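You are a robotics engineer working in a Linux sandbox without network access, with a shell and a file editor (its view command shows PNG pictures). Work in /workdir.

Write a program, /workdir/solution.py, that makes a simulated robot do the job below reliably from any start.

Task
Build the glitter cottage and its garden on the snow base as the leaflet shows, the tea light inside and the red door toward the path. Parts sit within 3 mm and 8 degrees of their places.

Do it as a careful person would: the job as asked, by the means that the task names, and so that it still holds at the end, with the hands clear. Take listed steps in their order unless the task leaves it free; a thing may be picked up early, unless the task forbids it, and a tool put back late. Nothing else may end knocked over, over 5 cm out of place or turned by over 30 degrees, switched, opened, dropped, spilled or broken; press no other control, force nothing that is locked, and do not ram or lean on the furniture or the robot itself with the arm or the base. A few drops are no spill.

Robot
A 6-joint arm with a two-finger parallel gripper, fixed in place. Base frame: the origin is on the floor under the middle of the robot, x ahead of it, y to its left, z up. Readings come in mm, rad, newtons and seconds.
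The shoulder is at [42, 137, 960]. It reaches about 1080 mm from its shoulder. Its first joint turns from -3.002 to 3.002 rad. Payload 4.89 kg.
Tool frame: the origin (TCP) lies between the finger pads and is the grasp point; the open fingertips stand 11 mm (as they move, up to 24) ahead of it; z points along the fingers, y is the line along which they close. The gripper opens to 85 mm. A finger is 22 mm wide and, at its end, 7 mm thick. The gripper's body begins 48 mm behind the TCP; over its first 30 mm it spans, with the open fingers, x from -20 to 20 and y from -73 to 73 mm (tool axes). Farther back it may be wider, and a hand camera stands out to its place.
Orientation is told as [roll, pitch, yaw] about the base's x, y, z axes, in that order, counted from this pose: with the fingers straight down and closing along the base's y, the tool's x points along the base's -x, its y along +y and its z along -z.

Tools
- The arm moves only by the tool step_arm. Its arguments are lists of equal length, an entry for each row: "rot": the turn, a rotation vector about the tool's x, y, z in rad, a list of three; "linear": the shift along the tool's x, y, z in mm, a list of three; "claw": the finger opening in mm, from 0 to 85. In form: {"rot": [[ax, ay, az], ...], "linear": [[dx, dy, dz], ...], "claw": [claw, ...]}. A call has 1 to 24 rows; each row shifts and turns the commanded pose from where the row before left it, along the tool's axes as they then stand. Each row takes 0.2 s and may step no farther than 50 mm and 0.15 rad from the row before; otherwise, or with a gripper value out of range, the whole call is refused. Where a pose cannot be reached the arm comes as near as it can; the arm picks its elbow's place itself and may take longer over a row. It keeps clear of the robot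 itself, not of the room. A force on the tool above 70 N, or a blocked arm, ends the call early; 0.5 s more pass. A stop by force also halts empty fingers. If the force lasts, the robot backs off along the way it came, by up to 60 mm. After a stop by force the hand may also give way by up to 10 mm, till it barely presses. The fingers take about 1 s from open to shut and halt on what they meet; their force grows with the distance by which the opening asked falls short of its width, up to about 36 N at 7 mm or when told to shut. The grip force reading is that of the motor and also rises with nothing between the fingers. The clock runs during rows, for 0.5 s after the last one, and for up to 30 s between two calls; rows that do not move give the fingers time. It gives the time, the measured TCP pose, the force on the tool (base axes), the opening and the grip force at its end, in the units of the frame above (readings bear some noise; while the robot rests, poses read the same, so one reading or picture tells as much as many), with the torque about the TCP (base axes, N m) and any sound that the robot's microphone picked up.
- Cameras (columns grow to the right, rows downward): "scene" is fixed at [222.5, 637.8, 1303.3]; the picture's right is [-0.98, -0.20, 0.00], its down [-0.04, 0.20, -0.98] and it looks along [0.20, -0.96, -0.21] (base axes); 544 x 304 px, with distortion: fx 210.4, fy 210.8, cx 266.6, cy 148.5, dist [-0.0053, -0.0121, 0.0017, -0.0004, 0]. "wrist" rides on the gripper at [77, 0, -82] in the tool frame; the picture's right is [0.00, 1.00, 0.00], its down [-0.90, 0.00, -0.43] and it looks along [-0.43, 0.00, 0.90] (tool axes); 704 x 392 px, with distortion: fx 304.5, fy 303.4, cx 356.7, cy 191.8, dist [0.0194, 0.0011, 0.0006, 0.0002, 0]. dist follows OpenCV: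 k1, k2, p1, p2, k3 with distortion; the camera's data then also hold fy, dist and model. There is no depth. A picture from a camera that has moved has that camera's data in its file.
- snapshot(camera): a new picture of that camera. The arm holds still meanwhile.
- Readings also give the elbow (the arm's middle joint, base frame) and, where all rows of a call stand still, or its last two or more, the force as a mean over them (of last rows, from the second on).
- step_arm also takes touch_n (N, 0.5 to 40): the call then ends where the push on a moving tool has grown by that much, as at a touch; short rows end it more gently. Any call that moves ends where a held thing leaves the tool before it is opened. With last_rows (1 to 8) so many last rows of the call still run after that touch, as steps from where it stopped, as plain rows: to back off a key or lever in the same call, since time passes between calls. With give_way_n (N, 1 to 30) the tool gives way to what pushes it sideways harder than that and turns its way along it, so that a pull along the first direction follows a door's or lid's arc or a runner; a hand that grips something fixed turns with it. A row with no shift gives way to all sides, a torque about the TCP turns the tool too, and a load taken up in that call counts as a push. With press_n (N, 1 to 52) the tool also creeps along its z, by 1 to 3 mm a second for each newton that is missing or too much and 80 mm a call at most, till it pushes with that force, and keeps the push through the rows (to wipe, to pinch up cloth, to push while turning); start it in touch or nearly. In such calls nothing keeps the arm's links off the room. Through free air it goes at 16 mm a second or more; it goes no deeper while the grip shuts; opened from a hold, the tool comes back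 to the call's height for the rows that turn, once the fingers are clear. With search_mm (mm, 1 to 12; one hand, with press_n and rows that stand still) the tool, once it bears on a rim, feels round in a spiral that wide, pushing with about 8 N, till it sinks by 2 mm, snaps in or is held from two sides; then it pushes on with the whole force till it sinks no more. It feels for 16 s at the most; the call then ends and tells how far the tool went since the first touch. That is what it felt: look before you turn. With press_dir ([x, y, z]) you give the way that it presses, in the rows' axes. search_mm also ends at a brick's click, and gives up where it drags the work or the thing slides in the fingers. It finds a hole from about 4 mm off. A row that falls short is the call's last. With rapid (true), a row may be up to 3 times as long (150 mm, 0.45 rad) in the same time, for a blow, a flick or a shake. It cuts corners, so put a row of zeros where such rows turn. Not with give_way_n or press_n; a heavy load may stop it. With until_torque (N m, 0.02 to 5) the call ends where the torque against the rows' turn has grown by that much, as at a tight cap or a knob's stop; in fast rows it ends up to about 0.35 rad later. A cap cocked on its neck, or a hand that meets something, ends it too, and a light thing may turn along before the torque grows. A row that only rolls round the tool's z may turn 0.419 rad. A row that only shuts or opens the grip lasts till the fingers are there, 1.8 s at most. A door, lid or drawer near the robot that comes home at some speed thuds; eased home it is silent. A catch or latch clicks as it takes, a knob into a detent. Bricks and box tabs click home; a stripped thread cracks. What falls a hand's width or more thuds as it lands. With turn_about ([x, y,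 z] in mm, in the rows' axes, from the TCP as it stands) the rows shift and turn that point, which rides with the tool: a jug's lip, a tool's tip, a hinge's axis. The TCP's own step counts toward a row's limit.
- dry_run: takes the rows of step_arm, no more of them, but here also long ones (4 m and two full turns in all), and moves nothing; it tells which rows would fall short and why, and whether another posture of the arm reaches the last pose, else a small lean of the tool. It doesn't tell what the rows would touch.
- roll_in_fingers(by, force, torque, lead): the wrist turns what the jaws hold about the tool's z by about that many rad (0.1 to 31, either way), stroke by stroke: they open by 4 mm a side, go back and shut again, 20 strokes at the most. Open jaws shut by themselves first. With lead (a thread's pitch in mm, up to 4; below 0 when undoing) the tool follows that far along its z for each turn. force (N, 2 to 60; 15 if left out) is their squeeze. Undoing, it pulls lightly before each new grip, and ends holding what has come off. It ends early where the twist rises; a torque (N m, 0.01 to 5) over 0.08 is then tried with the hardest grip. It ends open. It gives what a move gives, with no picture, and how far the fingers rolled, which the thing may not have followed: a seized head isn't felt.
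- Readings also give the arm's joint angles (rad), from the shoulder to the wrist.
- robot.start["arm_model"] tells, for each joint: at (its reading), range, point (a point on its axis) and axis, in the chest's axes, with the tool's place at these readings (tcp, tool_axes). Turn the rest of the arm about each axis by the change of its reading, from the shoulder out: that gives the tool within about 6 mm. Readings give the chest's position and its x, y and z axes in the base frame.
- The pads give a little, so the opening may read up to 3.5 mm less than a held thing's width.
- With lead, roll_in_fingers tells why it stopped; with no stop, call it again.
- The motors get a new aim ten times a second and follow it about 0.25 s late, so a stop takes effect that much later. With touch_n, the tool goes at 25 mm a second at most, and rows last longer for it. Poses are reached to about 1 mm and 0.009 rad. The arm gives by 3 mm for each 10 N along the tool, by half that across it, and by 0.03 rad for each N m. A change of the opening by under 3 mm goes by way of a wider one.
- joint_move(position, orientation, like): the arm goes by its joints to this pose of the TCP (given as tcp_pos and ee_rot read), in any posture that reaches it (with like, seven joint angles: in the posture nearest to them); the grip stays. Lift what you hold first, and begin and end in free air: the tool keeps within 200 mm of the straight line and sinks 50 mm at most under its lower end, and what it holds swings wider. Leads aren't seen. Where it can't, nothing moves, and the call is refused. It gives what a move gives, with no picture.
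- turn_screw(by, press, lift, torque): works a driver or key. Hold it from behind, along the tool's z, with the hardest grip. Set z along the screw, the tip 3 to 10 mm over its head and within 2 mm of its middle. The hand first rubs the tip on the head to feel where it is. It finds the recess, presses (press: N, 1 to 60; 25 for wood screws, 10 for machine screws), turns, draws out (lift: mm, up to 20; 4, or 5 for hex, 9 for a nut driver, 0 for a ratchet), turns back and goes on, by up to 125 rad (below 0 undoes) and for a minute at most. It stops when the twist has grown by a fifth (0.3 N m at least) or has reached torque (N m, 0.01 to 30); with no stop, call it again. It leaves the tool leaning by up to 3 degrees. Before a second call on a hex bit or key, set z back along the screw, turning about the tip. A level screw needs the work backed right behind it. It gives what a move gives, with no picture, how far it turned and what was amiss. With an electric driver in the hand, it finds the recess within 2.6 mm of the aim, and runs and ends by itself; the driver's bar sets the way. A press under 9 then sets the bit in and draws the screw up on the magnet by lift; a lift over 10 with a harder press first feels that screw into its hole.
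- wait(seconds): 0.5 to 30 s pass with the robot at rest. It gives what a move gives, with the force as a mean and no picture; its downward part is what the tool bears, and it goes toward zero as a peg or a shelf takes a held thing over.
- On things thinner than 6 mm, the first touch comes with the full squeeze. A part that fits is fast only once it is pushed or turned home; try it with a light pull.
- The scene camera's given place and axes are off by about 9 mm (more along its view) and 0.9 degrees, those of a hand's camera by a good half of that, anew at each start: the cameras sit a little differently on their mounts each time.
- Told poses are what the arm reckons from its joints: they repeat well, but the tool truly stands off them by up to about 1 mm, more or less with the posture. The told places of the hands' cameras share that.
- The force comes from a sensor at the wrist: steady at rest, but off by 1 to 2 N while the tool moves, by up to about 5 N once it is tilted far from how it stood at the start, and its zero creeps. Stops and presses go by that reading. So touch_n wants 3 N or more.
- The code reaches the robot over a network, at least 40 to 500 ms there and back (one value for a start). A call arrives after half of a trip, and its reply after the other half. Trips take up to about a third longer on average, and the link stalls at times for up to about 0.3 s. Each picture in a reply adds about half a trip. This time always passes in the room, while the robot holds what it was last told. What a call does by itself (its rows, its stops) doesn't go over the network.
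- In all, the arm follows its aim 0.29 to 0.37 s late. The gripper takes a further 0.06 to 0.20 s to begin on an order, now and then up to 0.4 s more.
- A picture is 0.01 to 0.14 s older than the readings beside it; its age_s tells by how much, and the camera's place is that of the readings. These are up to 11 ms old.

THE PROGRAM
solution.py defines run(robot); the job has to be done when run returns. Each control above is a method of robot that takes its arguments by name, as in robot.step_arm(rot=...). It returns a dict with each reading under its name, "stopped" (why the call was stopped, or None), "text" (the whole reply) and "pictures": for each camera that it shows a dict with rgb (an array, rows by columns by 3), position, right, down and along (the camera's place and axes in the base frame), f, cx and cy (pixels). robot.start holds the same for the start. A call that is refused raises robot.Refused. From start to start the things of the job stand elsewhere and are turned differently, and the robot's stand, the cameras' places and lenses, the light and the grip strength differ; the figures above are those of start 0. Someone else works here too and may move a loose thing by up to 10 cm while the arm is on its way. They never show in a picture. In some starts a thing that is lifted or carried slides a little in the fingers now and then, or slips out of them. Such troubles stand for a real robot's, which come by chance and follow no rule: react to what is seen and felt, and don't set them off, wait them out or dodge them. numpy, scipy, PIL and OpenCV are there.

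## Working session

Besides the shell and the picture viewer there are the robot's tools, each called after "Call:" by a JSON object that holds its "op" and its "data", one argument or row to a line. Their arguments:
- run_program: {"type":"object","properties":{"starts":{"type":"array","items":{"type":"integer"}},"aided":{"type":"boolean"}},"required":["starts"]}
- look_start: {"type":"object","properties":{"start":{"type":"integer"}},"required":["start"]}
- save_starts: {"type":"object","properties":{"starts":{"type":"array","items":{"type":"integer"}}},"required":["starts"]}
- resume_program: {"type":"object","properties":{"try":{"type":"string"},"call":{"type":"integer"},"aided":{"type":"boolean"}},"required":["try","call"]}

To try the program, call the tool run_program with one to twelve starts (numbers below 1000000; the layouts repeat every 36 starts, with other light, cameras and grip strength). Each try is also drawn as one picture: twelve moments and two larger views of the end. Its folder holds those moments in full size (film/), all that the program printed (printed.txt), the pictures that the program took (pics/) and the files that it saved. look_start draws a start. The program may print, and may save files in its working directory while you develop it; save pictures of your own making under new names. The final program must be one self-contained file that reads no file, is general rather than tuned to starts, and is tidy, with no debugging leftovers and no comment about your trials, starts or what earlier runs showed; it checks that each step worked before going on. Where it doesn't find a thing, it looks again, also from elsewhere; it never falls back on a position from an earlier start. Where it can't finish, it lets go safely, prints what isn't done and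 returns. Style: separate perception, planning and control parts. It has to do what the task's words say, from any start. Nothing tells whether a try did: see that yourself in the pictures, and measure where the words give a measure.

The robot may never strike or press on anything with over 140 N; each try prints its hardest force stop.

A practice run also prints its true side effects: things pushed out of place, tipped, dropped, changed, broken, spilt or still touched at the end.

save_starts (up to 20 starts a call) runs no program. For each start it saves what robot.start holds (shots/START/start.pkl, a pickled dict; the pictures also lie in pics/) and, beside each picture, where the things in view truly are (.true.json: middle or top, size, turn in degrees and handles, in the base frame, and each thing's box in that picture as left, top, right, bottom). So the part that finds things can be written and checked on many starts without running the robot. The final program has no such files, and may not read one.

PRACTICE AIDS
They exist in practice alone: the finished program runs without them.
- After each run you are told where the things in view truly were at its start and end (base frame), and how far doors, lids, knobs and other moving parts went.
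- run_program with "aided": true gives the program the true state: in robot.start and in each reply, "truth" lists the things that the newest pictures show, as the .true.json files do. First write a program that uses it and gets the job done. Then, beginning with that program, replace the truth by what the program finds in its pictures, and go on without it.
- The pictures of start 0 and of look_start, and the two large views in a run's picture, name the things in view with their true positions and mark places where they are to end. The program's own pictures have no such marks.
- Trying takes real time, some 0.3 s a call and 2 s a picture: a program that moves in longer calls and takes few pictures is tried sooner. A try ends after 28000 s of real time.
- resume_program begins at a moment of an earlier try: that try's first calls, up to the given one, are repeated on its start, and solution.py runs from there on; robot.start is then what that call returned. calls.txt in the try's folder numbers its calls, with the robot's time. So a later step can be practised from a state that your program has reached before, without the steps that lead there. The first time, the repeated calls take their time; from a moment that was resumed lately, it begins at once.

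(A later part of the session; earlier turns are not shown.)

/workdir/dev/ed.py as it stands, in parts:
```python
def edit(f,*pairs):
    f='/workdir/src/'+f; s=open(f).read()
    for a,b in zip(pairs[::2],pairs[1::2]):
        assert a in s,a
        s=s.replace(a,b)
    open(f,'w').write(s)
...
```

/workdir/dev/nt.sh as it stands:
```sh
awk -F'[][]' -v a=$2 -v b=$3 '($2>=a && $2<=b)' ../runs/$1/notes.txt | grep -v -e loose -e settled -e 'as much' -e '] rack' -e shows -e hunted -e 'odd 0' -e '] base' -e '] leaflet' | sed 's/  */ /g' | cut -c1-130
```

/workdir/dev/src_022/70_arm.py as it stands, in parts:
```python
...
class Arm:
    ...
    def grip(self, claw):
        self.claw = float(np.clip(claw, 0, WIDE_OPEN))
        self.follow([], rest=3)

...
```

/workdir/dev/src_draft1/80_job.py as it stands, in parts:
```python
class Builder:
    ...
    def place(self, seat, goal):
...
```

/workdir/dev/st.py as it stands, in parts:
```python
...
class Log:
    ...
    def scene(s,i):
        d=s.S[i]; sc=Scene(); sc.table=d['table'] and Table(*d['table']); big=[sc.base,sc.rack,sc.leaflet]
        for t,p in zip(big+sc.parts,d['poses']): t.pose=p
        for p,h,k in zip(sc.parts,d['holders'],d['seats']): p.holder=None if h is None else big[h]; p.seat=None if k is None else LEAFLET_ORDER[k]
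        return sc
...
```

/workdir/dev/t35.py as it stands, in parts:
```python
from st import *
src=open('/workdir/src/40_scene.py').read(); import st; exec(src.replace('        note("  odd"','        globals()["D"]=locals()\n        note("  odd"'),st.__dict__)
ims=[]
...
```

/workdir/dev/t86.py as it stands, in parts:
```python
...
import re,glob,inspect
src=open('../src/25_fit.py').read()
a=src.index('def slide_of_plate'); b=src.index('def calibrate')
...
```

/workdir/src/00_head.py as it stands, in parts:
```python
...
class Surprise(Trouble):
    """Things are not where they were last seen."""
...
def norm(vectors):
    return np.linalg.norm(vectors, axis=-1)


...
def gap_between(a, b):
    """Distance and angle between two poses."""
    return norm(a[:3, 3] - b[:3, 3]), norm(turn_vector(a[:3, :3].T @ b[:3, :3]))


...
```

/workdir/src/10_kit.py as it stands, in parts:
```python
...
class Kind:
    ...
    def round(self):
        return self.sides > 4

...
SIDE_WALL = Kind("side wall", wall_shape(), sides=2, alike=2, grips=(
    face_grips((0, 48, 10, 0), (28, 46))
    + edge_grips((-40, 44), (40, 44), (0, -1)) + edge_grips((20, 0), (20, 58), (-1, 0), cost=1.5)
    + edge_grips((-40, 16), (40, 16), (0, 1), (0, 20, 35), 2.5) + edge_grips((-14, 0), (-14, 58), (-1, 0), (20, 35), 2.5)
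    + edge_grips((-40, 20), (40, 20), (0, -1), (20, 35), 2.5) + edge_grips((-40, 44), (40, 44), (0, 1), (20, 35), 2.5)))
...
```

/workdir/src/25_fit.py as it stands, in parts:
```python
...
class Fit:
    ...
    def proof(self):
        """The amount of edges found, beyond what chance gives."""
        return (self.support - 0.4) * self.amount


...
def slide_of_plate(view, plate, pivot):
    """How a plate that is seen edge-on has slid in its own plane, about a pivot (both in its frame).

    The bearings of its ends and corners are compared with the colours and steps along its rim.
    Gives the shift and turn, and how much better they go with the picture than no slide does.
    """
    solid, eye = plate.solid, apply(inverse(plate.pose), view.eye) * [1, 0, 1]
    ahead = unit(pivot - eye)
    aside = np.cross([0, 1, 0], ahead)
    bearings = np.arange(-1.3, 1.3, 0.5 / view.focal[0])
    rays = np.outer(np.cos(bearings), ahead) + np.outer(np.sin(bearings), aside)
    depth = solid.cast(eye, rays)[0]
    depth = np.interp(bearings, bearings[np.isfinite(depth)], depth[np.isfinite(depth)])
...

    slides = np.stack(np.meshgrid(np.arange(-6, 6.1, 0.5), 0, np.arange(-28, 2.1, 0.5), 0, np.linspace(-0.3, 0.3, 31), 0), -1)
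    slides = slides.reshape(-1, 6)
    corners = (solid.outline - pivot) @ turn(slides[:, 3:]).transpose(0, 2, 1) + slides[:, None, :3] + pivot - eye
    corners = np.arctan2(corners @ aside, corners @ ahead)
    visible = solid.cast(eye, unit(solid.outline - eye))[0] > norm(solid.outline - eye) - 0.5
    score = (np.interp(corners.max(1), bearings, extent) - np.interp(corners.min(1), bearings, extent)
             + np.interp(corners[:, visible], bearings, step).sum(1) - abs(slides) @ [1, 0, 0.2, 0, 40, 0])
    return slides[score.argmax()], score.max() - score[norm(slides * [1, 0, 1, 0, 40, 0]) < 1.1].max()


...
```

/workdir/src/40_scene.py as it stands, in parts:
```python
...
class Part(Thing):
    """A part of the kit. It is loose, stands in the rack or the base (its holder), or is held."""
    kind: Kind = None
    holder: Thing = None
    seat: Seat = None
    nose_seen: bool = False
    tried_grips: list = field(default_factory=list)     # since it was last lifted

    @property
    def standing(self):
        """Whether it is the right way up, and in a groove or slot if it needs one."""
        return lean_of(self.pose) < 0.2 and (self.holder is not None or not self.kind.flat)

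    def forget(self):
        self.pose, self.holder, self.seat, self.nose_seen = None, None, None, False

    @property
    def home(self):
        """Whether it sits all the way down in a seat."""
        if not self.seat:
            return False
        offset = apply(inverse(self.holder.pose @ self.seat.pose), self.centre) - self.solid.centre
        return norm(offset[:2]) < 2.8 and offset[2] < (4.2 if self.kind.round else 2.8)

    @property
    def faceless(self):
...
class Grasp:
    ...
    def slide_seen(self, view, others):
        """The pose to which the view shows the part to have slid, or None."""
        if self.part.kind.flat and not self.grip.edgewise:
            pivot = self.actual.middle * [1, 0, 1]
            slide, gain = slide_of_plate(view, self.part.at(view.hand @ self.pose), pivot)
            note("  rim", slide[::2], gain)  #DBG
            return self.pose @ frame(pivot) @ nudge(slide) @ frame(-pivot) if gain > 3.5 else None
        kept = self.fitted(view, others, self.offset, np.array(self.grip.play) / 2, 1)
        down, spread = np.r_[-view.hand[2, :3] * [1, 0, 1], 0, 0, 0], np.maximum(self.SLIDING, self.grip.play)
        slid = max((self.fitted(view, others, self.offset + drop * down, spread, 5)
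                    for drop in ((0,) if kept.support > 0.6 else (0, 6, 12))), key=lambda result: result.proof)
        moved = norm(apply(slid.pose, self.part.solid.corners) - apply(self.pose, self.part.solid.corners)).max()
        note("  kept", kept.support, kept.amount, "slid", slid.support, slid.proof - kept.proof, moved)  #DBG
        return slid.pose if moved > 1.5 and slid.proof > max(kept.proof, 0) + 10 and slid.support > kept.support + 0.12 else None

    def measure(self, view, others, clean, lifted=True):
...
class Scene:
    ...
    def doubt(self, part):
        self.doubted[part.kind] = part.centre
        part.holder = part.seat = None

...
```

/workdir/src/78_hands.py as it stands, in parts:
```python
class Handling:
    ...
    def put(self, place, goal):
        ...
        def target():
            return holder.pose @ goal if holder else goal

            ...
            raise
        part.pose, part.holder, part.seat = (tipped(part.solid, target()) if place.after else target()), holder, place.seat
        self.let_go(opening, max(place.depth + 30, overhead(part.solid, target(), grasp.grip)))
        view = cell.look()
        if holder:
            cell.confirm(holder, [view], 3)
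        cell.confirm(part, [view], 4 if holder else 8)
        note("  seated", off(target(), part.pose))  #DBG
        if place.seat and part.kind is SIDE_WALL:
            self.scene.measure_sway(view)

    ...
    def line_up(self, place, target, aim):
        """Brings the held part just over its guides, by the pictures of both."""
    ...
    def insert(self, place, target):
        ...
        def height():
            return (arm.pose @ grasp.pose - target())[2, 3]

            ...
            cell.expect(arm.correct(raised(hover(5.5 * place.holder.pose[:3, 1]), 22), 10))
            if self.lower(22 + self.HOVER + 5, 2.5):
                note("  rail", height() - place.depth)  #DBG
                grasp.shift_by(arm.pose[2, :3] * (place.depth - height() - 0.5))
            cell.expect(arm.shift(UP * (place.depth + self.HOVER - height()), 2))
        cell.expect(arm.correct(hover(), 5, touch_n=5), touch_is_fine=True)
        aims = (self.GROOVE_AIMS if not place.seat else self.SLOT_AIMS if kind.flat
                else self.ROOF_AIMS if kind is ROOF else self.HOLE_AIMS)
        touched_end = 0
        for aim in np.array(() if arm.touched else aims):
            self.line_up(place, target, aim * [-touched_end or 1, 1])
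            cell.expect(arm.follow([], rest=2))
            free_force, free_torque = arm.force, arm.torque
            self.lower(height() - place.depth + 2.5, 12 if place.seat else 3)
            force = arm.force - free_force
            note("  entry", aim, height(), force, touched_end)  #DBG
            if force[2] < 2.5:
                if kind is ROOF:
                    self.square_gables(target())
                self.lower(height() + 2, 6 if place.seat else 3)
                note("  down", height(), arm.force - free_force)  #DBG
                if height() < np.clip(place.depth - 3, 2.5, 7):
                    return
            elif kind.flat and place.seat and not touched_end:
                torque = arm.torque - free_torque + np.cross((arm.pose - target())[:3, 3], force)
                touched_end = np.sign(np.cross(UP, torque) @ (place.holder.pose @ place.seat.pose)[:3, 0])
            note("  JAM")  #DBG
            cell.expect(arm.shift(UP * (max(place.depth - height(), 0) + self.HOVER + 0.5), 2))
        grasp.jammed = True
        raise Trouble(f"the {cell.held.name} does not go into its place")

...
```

```bash
cd /workdir; cat src/37_hunt.py
```

```text
class Prospect:
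    """What a view should show of known things, on a coarse grid of its pixels."""

    STEP = 4

    def __init__(self, view, things, table):
        rows, columns = np.indices(view.light.shape[:2])[:, ::self.STEP, ::self.STEP] + (self.STEP - 1) / 2
        rays = view.rays(np.c_[columns.ravel(), rows.ravel()])
        depth, _, colours = cast(things, view.eye, rays)
        depth = np.minimum(depth, (table.height - view.eye[2]) / np.minimum(rays[:, 2], -1e-3))
        self.view, self.depth, self.colours = view, depth.reshape(rows.shape), colours.reshape(rows.shape)
        self.points = view.eye + rays.reshape(*rows.shape, 3) * self.depth[..., None]
        self.cell = self.STEP * self.depth / view.focal[0]
        self.wall = (self.colours == "table") & (table.overhang(self.points).max(-1) > -10)
        self.unknown = (ndimage.binary_dilation(self.colours == "paper", iterations=2)
                        | (self.colours == "table") & (table.margin(self.points) < 10) & ~self.wall)

    def coarse(self, image):
        return cv2.resize(np.float32(image), self.depth.shape[::-1], interpolation=cv2.INTER_AREA)

    def fine(self, grid):
        return cv2.resize(np.float32(grid), self.view.size, interpolation=cv2.INTER_NEAREST)

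    def novelty(self, colours):
        """For each of these colours: how much better each pixel goes with it than with what is expected there."""
        tones, expected = self.view.tones, np.maximum(self.fine(self.unknown), 0.3)
        for name in set(self.colours.ravel()):
            near = self.fine(ndimage.binary_dilation(self.colours == name))
            expected = np.maximum(expected, near * likeness(tones, name))
        wall, bare_wall = self.fine(self.wall), tones.copy()
        if wall.any():
            bare_wall[..., :2] = np.median(tones[wall > 0], axis=0)[:2]
        return np.stack([(likeness(tones, name) - np.maximum(expected, np.minimum(1, 2 * wall * likeness(bare_wall, name))))
                         * ~self.view.fingers() for name in colours])


class Hunt:
    """Finds a part that may lie any way up, by what the views show and the known things do not explain."""

    def __init__(self, part, views, others, table, floor):
        self.part, self.views, self.others, self.table, self.floor = part, views, others, table, floor
        points, normals, colours = part.solid.skin
        names, numbers, counts = np.unique(colours, return_inverse=True, return_counts=True)
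        shares = np.cumsum((colours != "shade") / counts[numbers] ** 0.4)
        pick = np.searchsorted(shares, (np.arange(240) + 0.5) / 240 * shares[-1])
        self.points, self.normals, self.numbers = points[pick] - part.solid.centre, normals[pick], numbers[pick]
        self.prospects = [Prospect(view, others, table) for view in views]
        self.maps = [prospect.novelty(names) for prospect in self.prospects]
        self.random = np.random.default_rng(0)

    def seeds(self, near=None):
        """Yields points around which the views agree on something new in the part's colours, the likeliest first."""
        axes = [np.arange(-half, half, 4) for half in self.table.half] + [np.arange(4, 130, 8)]
        grid = apply(self.table.pose, np.stack(np.meshgrid(*axes, indexing="ij"), -1))
        shares, votes = np.bincount(self.numbers, minlength=len(self.maps[0])) ** 0.3, np.zeros(grid.shape[:3])
        for view, prospect, maps in zip(self.views, self.prospects, self.maps):
            pixels = view.project(grid).reshape(len(grid), -1, 2)
            new = np.float32(np.max(np.maximum(maps, 0) * shares[:, None, None], axis=0))
            free = view.read(prospect.fine(prospect.depth), pixels) > norm(grid - view.eye).reshape(len(grid), -1) - 6
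            votes += (view.read(new, pixels) * free * view.within(pixels)).reshape(votes.shape)
        votes = ndimage.gaussian_filter(votes ** 2, (2, 2, 0.5)) / (1 + axes[2] / 100)
        if near is not None:
            votes *= 0.3 + np.exp(-(norm((grid - near)[..., :2]) / 130) ** 2)
        while votes.max() > 0.01:
            seed = grid[np.unravel_index(votes.argmax(), votes.shape)]
            yield seed
            votes[norm((grid - seed)[..., :2]) < 55] = 0

    def clearance(self, rotations, middles):
        """How far the part is above the table, the base or the rack, for each rotation and place of its middle."""
        clouds = (self.points @ rotations[batch].transpose(0, 2, 1) + middles[batch, None] for batch in batches(len(middles), 500))
        return np.concatenate([(points[..., 2] - self.floor(points)).min(1) for points in clouds])

    def gain(self, rotations, middles, stride=1):
        """How much that is new the part explains, for each rotation and place of its middle."""
        points = self.points[::stride] @ rotations.transpose(0, 2, 1) + middles[:, None]
        normals = self.normals[::stride] @ rotations.transpose(0, 2, 1)
        total = 0.0
        for view, prospect, maps in zip(self.views, self.prospects, self.maps):
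            rays, pixels = points - view.eye, view.project(points)
            columns, rows = np.moveaxis(np.clip(pixels.round().astype(int), 0, view.size - 1), -1, 0)
            distance = norm(rays)
            seen = view.within(pixels) & (distance < prospect.depth[rows // prospect.STEP, columns // prospect.STEP] + 6)
            facing = np.maximum(-(normals * rays).sum(-1) / distance, 0)
            total += 4 * (seen * facing * maps[self.numbers[::stride], rows, columns]).mean(1) / len(self.views)
        return total

    def merit(self, rotations, middles, stride):
        """The gain, less a penalty for being sunk in or afloat."""
        clearance = self.clearance(rotations, middles)
        gain = np.concatenate([self.gain(rotations[batch], middles[batch], stride) for batch in batches(len(middles), 500)])
        return gain - 0.02 * np.maximum(-clearance - 1, 0) - 0.003 * np.maximum(clearance - 2, 0)

    def guesses(self, seed, count=6000):
        """Rotations and middles near a seed: half of them lie on a face of the part's hull, the rest anyhow."""
        random, solid = self.random, self.part.solid
        faces = Piece(solid.corners, "shade", False).planes[:, :3]
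        lying = np.array([swing(unit(face + 1e-4), -UP) for face in faces[random.integers(len(faces), size=200)]])
        lying[:60 * self.part.kind.flat] = turn(np.outer(np.arange(60) % 2 - 0.5, [np.pi, 0, 0]))[:60 * self.part.kind.flat]
        lying = turn(np.outer(random.uniform(0, 2 * np.pi, count // 2), UP)) @ lying[np.arange(count // 2) % len(lying)]
        rotations = np.vstack([lying, Rotation.from_quat(random.normal(size=(count // 2, 4))).as_matrix()])
        middles = seed + random.normal(size=(count, 3)) * [1, 1, 0.3] * (4 + solid.radius / 5)
        dropped = random.random(count) < 0.75
        middles[:, 2] -= dropped * self.clearance(rotations, middles)
        return rotations, middles

    def poses(self, seed):
        """Likely poses near a seed: the best of many guesses, each improved by ever smaller random steps."""
        rotations, middles = self.guesses(seed)
        merits = self.merit(rotations, middles, 4)
        for index, step in enumerate(8 * 0.85 ** np.arange(16)):
            best = np.argsort(-merits)[:max(6, round(64 * 0.8 ** index))]
            steps = self.random.normal(size=(len(best), 40, 6)) * (self.random.random((len(best), 40, 6)) < 0.5) * step
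            steps[:, 0] = 0
            rotations = turn(steps[..., 3:].reshape(-1, 3) * 1.5 / self.part.solid.radius) @ rotations[best].repeat(40, 0)
            middles = steps[..., :3].reshape(-1, 3) + middles[best].repeat(40, 0)
            merits = self.merit(rotations, middles, 2 if index < 6 else 1)
            winners = merits.reshape(-1, 40).argmax(1) + 40 * np.arange(len(best))
            rotations, middles, merits = rotations[winners], middles[winners], merits[winners]
        return [frame(middles[i] - rotations[i] @ self.part.solid.centre, rotations[i]) for i in np.argsort(-merits)]

    def rated(self, pose):
        """A pose fitted to the pictures' edges, and how well it then goes with edges and colours."""
        middle = frame(apply(pose, self.part.solid.centre))
        result = fit(self.part.at(pose), self.views, self.others, (4, 4, 3, 0.1, 0.1, 0.1), 4, middle)
        gain = self.gain(result.pose[None, :3, :3], apply(result.pose, self.part.solid.centre)[None])[0]
        note("   hunted", apply(result.pose, self.part.solid.centre), np.degrees(lean_of(result.pose)), result.support, result.amount, gain)  #DBG
        return result.pose, result.support * result.amount / (result.amount + 15) + min(gain, 8 * gain)

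    def best(self, seed, likely=()):
        """The best pose near a seed and its rating. The likeliest is also tried turned over, as it looks much alike."""
        poses, centre = self.poses(seed), frame(self.part.solid.centre)
        poses = [pose for index, pose in enumerate(poses) if all(gap_between(pose, other)[0] > 4 for other in poses[:index])]
        best = max((self.rated(pose) for pose in poses[:3] + list(likely)), key=lambda rated: rated[1])
        flips = [best[0] @ centre @ frame(rotation=turn(axis * np.pi)) @ inverse(centre) for axis in np.eye(3)]
        return max([best] + [self.rated(pose) for pose in flips[:3 * self.part.kind.flat]], key=lambda rated: rated[1])
```

```bash
cd /workdir; cat src/60_task.py
```

```text
@dataclass(eq=False)
class Place:
    """A pose at which a part can be taken or let go."""
    pose: np.ndarray
    alike: int = 1          # in how many turns about its own z the part may be put here
    depth: float = 0.0      # how far it goes down in guides
    holder: Thing = None
    seat: Seat = None
    after: "Place" = None   # where it tips to when let go
    cost: float = 0.0
    strains: dict = field(default_factory=dict)


@dataclass
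class Transfer:
    """A part, how it is gripped, and the place and the pose that it is taken to."""
    part: Part
    grip: Grip
    place: Place
    goal: np.ndarray
    cost: float


def overhead(solid, pose, grip):
    """How far above a grip the fingertips are clear of the thing."""
    return max(45.0, apply(pose, solid.corners)[:, 2].max() - apply(pose, grip.middle)[2] + 17)


def resting(solid, rotation, spot):
    """The pose with this rotation in which a solid's middle is over a spot and its lowest corner as high."""
    corners = solid.corners @ rotation.T
    return frame(spot - np.r_[(rotation @ solid.centre)[:2], corners[:, 2].min()], rotation)


def tipped(solid, pose):
    """The pose to which a tilted solid rocks back about its lowest corner."""
    corners, axis = apply(pose, solid.corners), pose[:3, abs(pose[2, :3]).argmax()]
    pivot = corners[corners[:, 2] < corners[:, 2].min() + 0.3].mean(0)
    return frame(pivot, swing(axis * np.sign(axis[2]), UP)) @ frame(-pivot) @ pose


class Errand:
    """Plans the transfers of one part among given obstacles."""

    def __init__(self, motion, part, obstacles, spare=5.0):
        self.motion, self.scene, self.spare = motion, motion.scene, spare
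        self.part, self.kind, self.obstacles = part, part.kind, obstacles

    def strain(self, place, row):
        """What each grip of a row costs at a place."""
        grip = row[0]
        if grip not in place.strains:
            top = max(overhead(self.kind.solid, place.pose, grip), place.depth + 30)
            place.strains[grip] = self.motion.strain([place.pose @ turn.pose for turn in row], hand_shape(
                grip.ajar, round(grip.width)), (0, 20, top), self.obstacles, self.spare)
        return place.strains[grip]

    def along(self, row, taking, place):
        """The cheapest transfer to a place by a grip of this row, each of which costs so much to take."""
        steps = np.arange(0, len(row), len(row) // place.alike)
        costs = taking[:, None] + self.strain(place, row)[(np.arange(len(row))[:, None] + steps) % len(row)]
        index, step = np.unravel_index(costs.argmin(), costs.shape)
        goal = spun(place.pose, turns(len(row))[steps[step]])
        return Transfer(self.part, row[index], place, goal, costs.min() + place.cost)

    def between(self, source, place):
        """The cheapest transfer from one place to another, or None."""
        best, ceiling = None, np.inf
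        for row in self.kind.rows:
            costs = np.array([grip.cost + 2 * self.part.tried_grips.count(grip) for grip in row], float)
            if costs.min() + place.cost + 0.7 < ceiling and (row[0].precise or not place.seat):
                costs += self.strain(source, row)
                if np.isfinite(costs).any():
                    transfer = self.along(row, costs, place)
                    if transfer.cost < ceiling:
                        best, ceiling = transfer, transfer.cost
        return best

    def seat_place(self, seat):
        base = self.scene.base
        return Place(base.pose @ seat.pose, self.kind.alike, seat.depth, base, seat)

    def spots(self, avoid=(), count=8):
        """Roomy spots that the arm reaches with ease, the best first, each with a cost. A plate may also lie on the base."""
        table, base = self.scene.table, self.scene.base
        spots = np.array([table.point(*shares) for shares in itertools.product(np.linspace(-1, 1, 27), np.linspace(-1, 1, 37))])
        on_base = (abs(apply(inverse(base.pose), spots)[:, :2]) < base.solid.high[:2] - 28).all(1) & (self.kind.flat and not avoid)
        spots[on_base, 2] = base.pose[2, 3]
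        room = np.min([thing.solid.distance(apply(inverse(thing.pose), spots + UP * rise)) - 50 * (thing in avoid)
                       + 1000 * (on_base & (thing is base)) for thing in self.obstacles + list(avoid) for rise in (6, 22)], axis=0)
        room = np.minimum(room, table.margin(spots) - (10 if self.kind.flat else 35)) - 0.4 * norm(self.kind.solid.high - self.kind.solid.low)
        costs = np.where(room > 8, self.awkwardness(spots, room), np.inf) + norm(spots - self.part.centre) / 1500
        for _ in range(count):
            best = costs.argmin()
            if np.isfinite(costs[best]):
                yield spots[best], costs[best]
                costs[norm(spots - spots[best]) < 55] = np.inf

    def awkwardness(self, spots, room):
        """A cost for working at spots with so much room around them."""
        far = norm((spots - self.motion.kinematics.origin)[..., :2])
        return 25 / np.clip(room, 8, 80) + (np.maximum(far - 820, 0) + np.maximum(520 - far, 0)
                                            + np.maximum(170 - self.scene.table.wall_room(spots), 0)) / 100

    def stops(self, avoid=()):
        """Places on the way to a seat, in three tiers: upright, half way up, and lying as the part lies now."""
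        kind, solid = self.kind, self.kind.solid
        spots, tiers = list(self.spots(avoid)), ([], [], [])
        if kind.flat:
            tiers[0].extend(self.grooves([0.05]))
            tiers[1].extend(self.grooves([0.18 - np.pi / 2, np.pi / 2 - 0.18]))
        else:
            for spot, cost in spots:
                standing = Place(upright(*spot, yaw_of(self.scene.base.pose)), kind.sides, cost=cost)
                tiers[0].append(standing)
                tiers[1].extend(Place(resting(solid, turn(UP * yaw) @ turn([0, 0.5, 0]), spot), kind.sides,
                                      after=standing, cost=cost) for yaw in turns(8) if kind in (TEA_LIGHT, ROOF))
        level = self.part.pose[:3, :3]
        if kind.flat or kind.round and abs(level[2, 2]) > 0.7:
            axis = level[:, 1 if kind.flat else 2]
            level = swing(axis * np.sign(axis[2]), UP) @ level
        elif kind.round:
            level = swing(level[:, 2], unit(level[:, 2] * [1, 1, 0])) @ level
        if not self.part.standing:
            tiers[2].extend(Place(resting(solid, turn(UP * yaw) @ level, spot), cost=cost)
                            for spot, cost in spots[:4] for yaw in turns(8))
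            tiers[2].extend(self.perches(level) if kind.solid.high[0] > WIDE_OPEN / 2 and kind.flat and not avoid else ())
        return tiers

    def grooves(self, rolls):
        """Yields places in the rack's free grooves, with the plate rolled in its plane; a corner that leads finds the groove."""
        rack, solid = self.scene.rack, self.kind.solid
        others = [thing for thing in self.obstacles if thing is not rack]
        for groove, roll in itertools.product(GROOVES if rack.pose is not None else (), rolls):
            pose = resting(solid, turn([0, roll, 0]), np.array([0, groove, RACK_FLOOR]))
            foot = [x for x, _, z in apply(tipped(solid, pose), solid.corners) if z < RACK_FLOOR + 1]
            pose = rack.pose @ shifted(pose, [-(min(foot) + max(foot)) / 2, 0, 0])
            if self.part.at(raised(pose, 10)).gap(others, 10) > 6:
                yield Place(pose, 2, RACK_GROOVE_DEPTH, rack, after=Place(tipped(solid, pose)))

    def perches(self, level):
        """Yields places where a gable lies on the base with one side sticking out, so that the pads get well past its rim."""
        base, solid = self.scene.base, self.kind.solid
        others = [thing for thing in self.obstacles if thing is not base]
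        for angle, share, flip in itertools.product(turns(4), (-0.9, 0, 0.9), turns(2)):
            spot = heading(angle) * (base.solid.high - 19) + share * heading(angle + np.pi / 2) * (base.solid.high - 50)
            yaw = yaw_of(base.pose) + angle + flip - yaw_of(level)
            pose = resting(solid, turn(UP * yaw) @ level, apply(base.pose, spot))
            if self.part.at(pose).gap(others, 10) > 6:
                yield Place(pose)

    def direct(self, seat):
        """The transfer straight to the seat, or None."""
        return None if self.part.faceless else self.between(Place(self.part.rest), self.seat_place(seat))

    def staged(self, seat):
        """The first of several transfers that end at the seat, or None."""
        here, goal, tiers = Place(self.part.rest), self.seat_place(seat), self.stops()

        @lru_cache(maxsize=None)
        def leads_on(place, tier):
            return bool(self.between(place.after or place, goal)) or any(
                self.between(place.after or place, stop) and leads_on(stop, lower)
                for lower in range(tier) for stop in tiers[lower])

        for tier, stops in enumerate(tiers):
            for transfer in sorted(filter(None, (self.between(here, stop) for stop in stops)), key=lambda t: t.cost):
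                if leads_on(transfer.place, tier):
                    return transfer
        return None

    def asides(self, avoid):
        """Yields transfers to other places, away from these things; the best first."""
        here = Place(self.part.rest)
        for stops in self.stops(avoid):
            stops = [stop for stop in stops if norm((self.part.at(stop.pose).centre - self.part.centre)[:2]) > 30]
            yield from sorted(filter(None, (self.between(here, stop) for stop in stops)), key=lambda transfer: transfer.cost)

    def held(self, grip, seat=None):
        """A transfer of the part as it is held: to the seat if one is given, else to any stop; or None."""
        row = [grip.spun(yaw) for yaw in turns(self.kind.sides)]
        taking = np.where(np.arange(len(row)) == 0, 0, np.inf)
        anyhow = (Place(resting(self.kind.solid, turn(UP * yaw) @ self.part.pose[:3, :3], spot))
                  for spot, _ in self.spots() for yaw in turns(8))
        places = [self.seat_place(seat)] if seat else itertools.chain(*self.stops(), anyhow)
        return next((transfer for transfer in (self.along(row, taking, place) for place in places)
                     if np.isfinite(transfer.cost)), None)

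    def shifts(self):
        """Level shifts that take the lying part freely to a less awkward place; the best first."""
        part, scene, table = self.part, self.scene, self.scene.table
        least_gaps = [min(part.gap([thing], 5), 3) - 1 for thing in self.obstacles]
        least_margin = min(15, table.margin(part.corners).min())

        def is_free(shift):
            moved = part.at(shifted(part.pose, shift))
            return table.margin(moved.corners).min() >= least_margin and all(
                moved.gap([thing], 5) >= least for thing, least in zip(self.obstacles, least_gaps))

        def cost_at(shift):
            centre = part.centre + shift
            floor = scene.floor(centre[None])[0]
            lying = part.at(shifted(part.pose, shift + UP * (floor - part.corners[:, 2].min())))
            others = [thing for thing in self.obstacles if thing is not scene.base or floor < table.height + BASE_HEIGHT - 3]
            room = min(lying.gap(others, 60), table.margin(lying.corners).min() - 10)
            far = norm((centre - self.motion.kinematics.origin)[:2])
            return self.awkwardness(centre, room + 8) + (room < 1) + norm(shift) / 300 + max(far - 900, 0) / 20

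        options = [shift for angle in turns(24) for shift in list(
            itertools.takewhile(is_free, np.outer(np.arange(8, 200, 8), heading(angle))))[1::2]]
        costs, present = np.array([cost_at(shift) for shift in options]), cost_at(0 * UP)
        return [options[index] for index in costs.argsort() if costs[index] < present - 0.3]

    def push_by(self, shift):
        """How the shut fingers get behind the part, low enough to catch its rim, and push it by a shift; or None."""
        part, way, shape = self.part, unit(shift), hand_shape(0)
        skin = apply(part.pose, part.solid.skin[0])
        skin = skin[abs((skin - part.centre) @ np.cross(UP, way)) < 9]
        rim = skin[skin @ way < (skin @ way).min() + 5]
        behind = part.centre + way * ((rim - part.centre) @ way).min() - 5 * way
        outward = unit((behind - self.motion.kinematics.origin) * [1, 1, 0])
        floors = self.scene.floor(np.linspace(behind - 15 * way, behind + shift, 20))
        hands = []
        leans = [lean * outward for lean in (0, 0.25, 0.5)] + [0.6 * wall for wall in self.scene.table.to_walls]
        for lean, yaw in itertools.product(leans, turns(4) + np.arctan2(way[1], way[0])):
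            rotation = turn(np.cross(lean, UP)) @ hand_rotation(yaw)
            tips = fingers_shape(0).corners @ rotation.T
            tips = tips[tips[:, 2] < tips[:, 2].min() + 13]
            offset = tips.mean(0) + way * ((tips - tips.mean(0)) @ way).max()
            height = max(floors.max() + 0.8, rim[:, 2].min() - 3)
            hands += [frame(np.r_[(behind - offset)[:2], height - tips[:, 2].min()], rotation)] * int(height < rim[:, 2].max() - 1.2)
        if not hands:
            return None
        costs = 2 * np.array(hands)[:, 2, 2] + self.motion.strain(hands, shape, (0, 20, 50), self.obstacles + [part])
        for share in np.linspace(0.2, 1, 5) if np.isfinite(costs).any() else ():
            costs += self.motion.strain([shifted(hand, share * shift) for hand in hands], shape, (0, 30), self.obstacles) / 5
        if np.isinf(costs.min()) or not self.motion.has_exit(raised(hands[costs.argmin()], 50), 0):
            return None
        hand = inverse(part.pose) @ hands[costs.argmin()]
        return Push(part, Grip(hand, apply(hand, UP * fingertip_lead(0)), 0), shift)

    def push(self):
        return next(filter(None, map(self.push_by, self.shifts())), None)


@dataclass
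class Push:
    """A part that lies where no grip gets at it, the shut hand behind it, and the shift that frees it."""
    part: Part
    grip: Grip
    shift: np.ndarray


@dataclass
class Slide:
    """The base or the rack, how it is gripped, and the pose that it is slid to."""
    thing: Thing
    grip: Grip
    goal: np.ndarray
    blockers: list


class Planner:
    """Chooses what to move next, and where to."""

    def __init__(self, motion):
        self.motion, self.scene = motion, motion.scene

    def errand(self, part, *ignored, spare=5.0):
        return Errand(self.motion, part, self.scene.things(part, *ignored), spare)

    def direct(self, parts, seat):
        return min(filter(None, (self.errand(part).direct(seat) for part in parts)), key=lambda t: t.cost, default=None)

    def staged(self, parts, seat):
        return next(filter(None, (self.errand(part).staged(seat) for part in parts)), None)

    def unblocking(self, part, seat):
        """A transfer that takes a loose neighbour, or a plate in the rack, out of a part's way to its seat; or None."""
        scene = self.scene
        ends = [part, part.at(scene.base.pose @ seat.pose)]
        loose = [other for other in scene.parts if other.pose is not None and not other.home and other is not part]
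        near = sorted(loose, key=lambda other: other.gap(ends, 250))[:4]
        plates = scene.riders(scene.rack) if part.kind.flat and not part.standing else []

        def is_free(gone, *newcomers):
            errand = Errand(self.motion, part, scene.things(part, *gone) + list(newcomers))
            return errand.direct(seat) or errand.staged(seat)

        def clearing(others, choice):
            """The first of the transfers that set the others aside, if the part's way is free after the last."""
            transfers, newcomers = [], []
            for other in others:
                errand = Errand(self.motion, other, scene.things(*others[:len(transfers) + 1]) + newcomers)
                transfers += itertools.islice(errand.asides(ends), choice, choice + 1)
                if len(transfers) == len(newcomers):
                    return None
                newcomers.append(other.at(transfers[-1].goal))
            return transfers[0] if is_free(others, *newcomers) else None

        suspects = list(dict.fromkeys(near + plates))
        groups = [[other] for other in suspects] + [near[:count] for count in range(2, len(near) + 1)]
        transfers = (clearing(group, choice) for group in groups if is_free(group) for choice in range(4 if len(group) == 1 else 1))
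        return next(filter(None, transfers), None) if suspects and is_free(suspects) else None

    def slide_to(self, thing, goal):
        """How the base or the rack is slid to a goal, once the loose parts in its way are gone; or None."""
        scene, riders = self.scene, self.scene.riders(thing)
        way = [thing.at(pose) for pose in line_of_poses(thing.pose, goal, 12, 0.08)]
        others = scene.things(thing, *riders)
        blockers = [other for other in others if other.gap(way, 10) < min(6.0, other.gap([thing], 10) - 1)]
        if scene.table.margin(goal[:3, 3]) < 65 or any(not isinstance(part, Part) or part.holder for part in blockers):
            return None
        grips = BASE_GRIPS if thing is scene.base else RACK_GRIPS
        costs = np.zeros(len(grips))
        for pose in (thing.pose, goal):
            obstacles = scene.assembly(thing, pose)[1:] + [other for other in others if other not in blockers]
            costs += [self.motion.strain([pose @ grip.pose], hand_shape(grip.ajar), (0, 25, 50), obstacles)[0] for grip in grips]
        return Slide(thing, grips[costs.argmin()], goal, blockers) if np.isfinite(costs.min()) else None

    def slide_till(self, thing, home, wanted, distances, yaws, modest):
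        """The slide that takes the base or the rack least far from home, so that wanted(its pose) holds; or None."""
        moves = [(distance + 150 * abs(yaw) + 200 * (distance > modest), distance, angle, yaw) for distance in distances
                 for angle in np.linspace(np.pi / 2, 3 * np.pi / 2, 9)[:9 if distance else 1] for yaw in yaws]
        best, ceiling = None, np.inf
        for cost, distance, angle, yaw in sorted(moves):
            goal = spun(shifted(home, distance * heading(self.scene.table.yaw + angle)), yaw)
            slide = cost < ceiling and wanted(goal) and self.slide_to(thing, goal)
            if slide and cost + 50 * len(slide.blockers) < ceiling:
                best, ceiling = slide, cost + 50 * len(slide.blockers)
        return best

    def seats_in_reach(self, base_pose, spare):
        """Whether, with the base there, the hand gets to each seat once the seats before it are taken."""
        scene = self.scene
        seated = [Part(seat.kind.name, seat.kind.solid, base_pose @ seat.pose, seat.kind) for seat in LEAFLET_ORDER]
        for crowded, (index, seat) in itertools.product((False, True), enumerate(LEAFLET_ORDER)):
            obstacles = [scene.base.at(base_pose), scene.leaflet] + seated[:index] if crowded else []
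            errand, place = Errand(self.motion, seated[index], obstacles, spare), Place(seated[index].pose, depth=seat.depth)
            if not any(np.isfinite(errand.strain(place, row)).any() for row in seat.kind.rows if row[0].precise):
                return False
        return True

    def plates_in_reach(self, rack_pose, spare):
        """Whether, with the rack there, the plates that stand in it can go straight to their seats, each in its turn."""
        scene, rack = self.scene, self.scene.rack
        waiting = dict(zip(scene.riders(rack), scene.assembly(rack, rack_pose)[1:]))

        def in_reach(part, seat):
            others = [plate for other, plate in waiting.items() if other is not part]
            errand = Errand(self.motion, part, [scene.leaflet, rack.at(rack_pose)] + others, spare)
            return errand.between(Place(rack_pose @ inverse(rack.pose) @ part.rest), errand.seat_place(seat))

        for seat in filter(lambda seat: not scene.is_filled(seat), LEAFLET_ORDER):
            parts = [part for part in waiting if part.kind is seat.kind and part.standing]
            taken = next((part for part in parts if in_reach(part, seat)), None)
            if parts and not taken:
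                return False
            waiting.pop(taken, None)
        return True

    def base_slide(self, home):
        """A slide that brings all seats within reach; None if they are, or if there is none."""
        base = self.scene.base
        if self.seats_in_reach(base.pose, 9):
            return None
        return self.slide_till(base, home, lambda pose: self.seats_in_reach(pose, 13), (0, 15, 25, 35, 44, 60, 80),
                               np.radians((0, 7, -7, 14, -14, 21, -21)), modest=45)

    def rack_slide(self, home):
        """A slide that brings all plates within reach; None if they are, or if there is none."""
        rack = self.scene.rack
        if self.plates_in_reach(rack.pose, 5):
            return None
        return self.slide_till(rack, home, lambda pose: self.plates_in_reach(pose, 9), range(0, 150, 15),
                               np.radians((0, 8, -8, 16, -16, 25, -25)), modest=100)
```

```bash
cd /workdir/dev; cat ed.py; cat > e.py <<'E'
from ed import *
edit('25_fit.py',
'''    return slides[score.argmax()], score.max() - score[norm(slides * [1, 0, 1, 0, 40, 0]) < 1.1].max()
''',
'''    still = norm(slides * [1, 0, 1, 0, 40, 0]) < 1.1
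    score -= 3 * (~still & (abs(slides) @ [1, 0, 0, 0, 40, 0] > 0.1))
    return slides[score.argmax()], score.max() - score[still].max()
''',
'''    The bearings of its ends and corners are compared with the colours and steps along its rim.
''',
'''    The bearings of its ends and corners are compared with the colours and steps along its rim;
    a slide straight down, as its weight would cause, needs the least proof.
''')
edit('40_scene.py','if gain > 3.5 else None','if gain > 3.3 else None',
'''        return slid.pose if moved > 1.5 and slid.proof > max(kept.proof, 0) + 10 and slid.support > kept.support + 0.12 else None
''',
'''        better = slid.proof > max(kept.proof, 0) + 10 and slid.support > kept.support + 0.25
        return slid.pose if better and moved > 1.5 else None
''',
'''    @property
    def firm(self):
        """Whether the part has slid too little to need a new grip."""
        slide = self.anchor - self.first
        return norm(slide[:3]) < 7.5 and abs(slide[4]) < 0.15
''',
'''    @property
    def slide(self):
        """How far the part has slid since it was gripped."""
        return norm((self.anchor - self.first)[:3])

    @property
    def firm(self):
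        """Whether the part has slid too little to need a new grip."""
        return self.slide < 7.5 and abs((self.anchor - self.first)[4]) < 0.15
''')
edit('78_hands.py',
'''        if place.seat and part.kind is SIDE_WALL:
''',
'''        if place.seat and not part.home:
            self.scene.doubt(part)
            raise Surprise(f"the {part.name} has not gone all the way into its place")
        if place.seat and part.kind is SIDE_WALL:
''',
'''        touched_end = 0
        for aim in np.array(() if arm.touched else aims):
            self.line_up(place, target, aim * [-touched_end or 1, 1])
''',
'''        touched_end, first_target = 0, target()
        for aim in np.array(() if arm.touched else aims):
            self.line_up(place, target, aim * [-touched_end or 1, 1])
            if gap_between(first_target, target())[0] > 3:     # the part hangs lower than it seems, and drags its holder
                break
''',
'''                if height() < np.clip(place.depth - 3, 2.5, 7):
''',
'''                if height() < np.clip(place.depth - 3 - grasp.slide, 2.5, 7):
''')
E
python3 e.py && sh build.sh && cat build.sh; grep -n "def gap_between" -A6 ../src/00_head.py
```

```text
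def edit(f,*pairs):
    f='/workdir/src/'+f; s=open(f).read()
    for a,b in zip(pairs[::2],pairs[1::2]):
        assert a in s,a
        s=s.replace(a,b)
    open(f,'w').write(s)
def between(f,a,b,new):
    f='/workdir/src/'+f; s=open(f).read(); i=s.index(a); j=s.index(b,i) if b else len(s)
    open(f,'w').write(s[:i]+new+s[j:])
3195 solution.py
cd /workdir
if [ "$1" = final ]; then cat src/*.py | grep -v '#DBG$' > solution.py; else cat src/*.py dev/wrap.py > solution.py; fi
python -c "import ast;ast.parse(open('solution.py').read())" && wc -l solution.py
128:def gap_between(a, b):
129-    """Distance and angle between two poses."""
130-    return norm(a[:3, 3] - b[:3, 3]), norm(turn_vector(a[:3, :3].T @ b[:3, :3]))
131-
132-
133-def blend(a, b, share):
134-    rotation = a[:3, :3] @ turn(share * turn_vector(a[:3, :3].T @ b[:3, :3]))
```

```bash
cd /workdir/dev; sh nt.sh 030_start129 205 262 | head -60; cat > t87.py <<'E'
import re,glob,numpy as np
# base drift between the first view over a seat and the entry
for f in sorted(glob.glob('../runs/02[5-8]_start*/notes.txt')+glob.glob('../runs/030_start*/notes.txt')):
    acc=None
    for l in open(f):
        m=re.match(r'\[(\d+)\]\s+(.*)',l)
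        if not m: continue
        n,t=int(m[1]),m[2]
        if t.startswith('gripped') or t.startswith('TROUBLE'): acc=[]
        if t.startswith('refit snow base') and acc is not None:
            acc.append([float(x) for x in re.findall(r'-?[\d.]+',t)[:6]])
        if t.startswith('entry') and acc and len(acc)>1:
            s=np.sum(acc[1:],0); d=np.linalg.norm(s[:3])+abs(s[5])*.1
            if d>1.8 and '030_start128' not in f: print(f[8:20],n,s.round(1),round(d,1))
        if t.startswith('seated'): acc=None
E
python3 t87.py
```

```text
[207] refit snow base (-0.19 0.16 -0.32 | 0 1 -0) 0.97 278.14
[207] refit green tree (-1.12 -0.07 1.42 | 7 -16 -0) 0.75 52.72
[207] seated (-1.12 -0.07 1.42 | 7 -16 -0)
[207] == green tree 400.20
[207] plan green tree 1.65 10.00 25 seat
[209] refit green tree (-0.74 -0.40 0.62 | 1 -0 -0) 0.84 61.94
[214] refit green tree (0.21 0.54 0.70 | 0 -1 0) 0.80 152.01
[215] gripped 25.70 23.20 [ 0.18 -0.36 0.86] (-0.12 -0.23 0.42 | 2 -1 -3)
[216] held [ 0.33 -0.35 -0.67 -5.69 -2.8 -0.23] 0.81 62.43
[218] held [ 0.31 -0.33 -0.6 -5.8 -2.34 -0.4 ] 0.75 62.40
[221] refit snow base (0.41 0.54 0.83 | -4 2 2) 0.96 266.26
[221] held [ 0.33 -0.37 -0.55 -6.41 -0.26 -0.73] 0.78 62.43
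[223] refit snow base (0.07 0.11 -0.41 | -3 -0 -1) 0.94 232.27
[223] held [-0.48 0.62 -0.5 -7.33 1.41 1.32] 0.11 58.37
[224] TROUBLE the green tree does not sit in the hand as it should 
[224] plan green tree 1.55 9.87 25 [ 850. -183.33 749.18]
[225] TROUBLE the green tree slipped out of the fingers 
[226] !! stopped in row 3: the held thing left the tool; the commanded pose is now the measured one None
[226] TROUBLE stopped in row 3: the held thing left the tool; the commanded pose is now the measured one 
[235] seed green tree [ 852.11 -165.39 781.97]
[243] fallen green tree [ 852.02 -165.71 782.44] 0.32 1.12
[243] plan green tree 1.33 10.00 25 seat
[245] refit green tree (0.12 -0.16 0.64 | 1 2 0) 0.85 62.44
[248] refit green tree (-0.34 0.02 -0.19 | 0 1 -0) 0.75 151.97
[249] gripped 25.70 21.80 [-0.72 -0.08 0.62] (-0.71 0.08 0.19 | -4 -1 -3)
[250] held [ 0.87 -0.3 -0.21 1.81 -3.64 -1.09] 0.71 64.22
[252] held [ 0.92 -0.37 -0.21 1.97 -3.27 -0.65] 0.71 63.21
[254] refit snow base (0.44 0.39 -0.08 | -2 -2 0) 0.96 268.23
[254] held [ 1. -0.25 -0.24 3.02 -2.27 -0.97] 0.67 64.22
[256] refit snow base (0.15 -0.16 0.08 | -2 -0 1) 0.97 228.37
[256] held [ 1.01 -0.19 -0.38 6.64 -0.99 -1.43] 0.59 62.92
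[261] refit snow base (-0.01 0.02 -0.02 | -1 -0 0) 0.95 229.45
[261] held [ 0.79 -0.29 0.12 0.2 -4.59 -1.71] 0.59 63.47
028_start127 159 [ 1.5  0.1  0.1 -1.   2.  -3. ] 1.8
030_start132 247 [-0.7 -1.4 -0.1 -2.  -2.   7. ] 2.3
```

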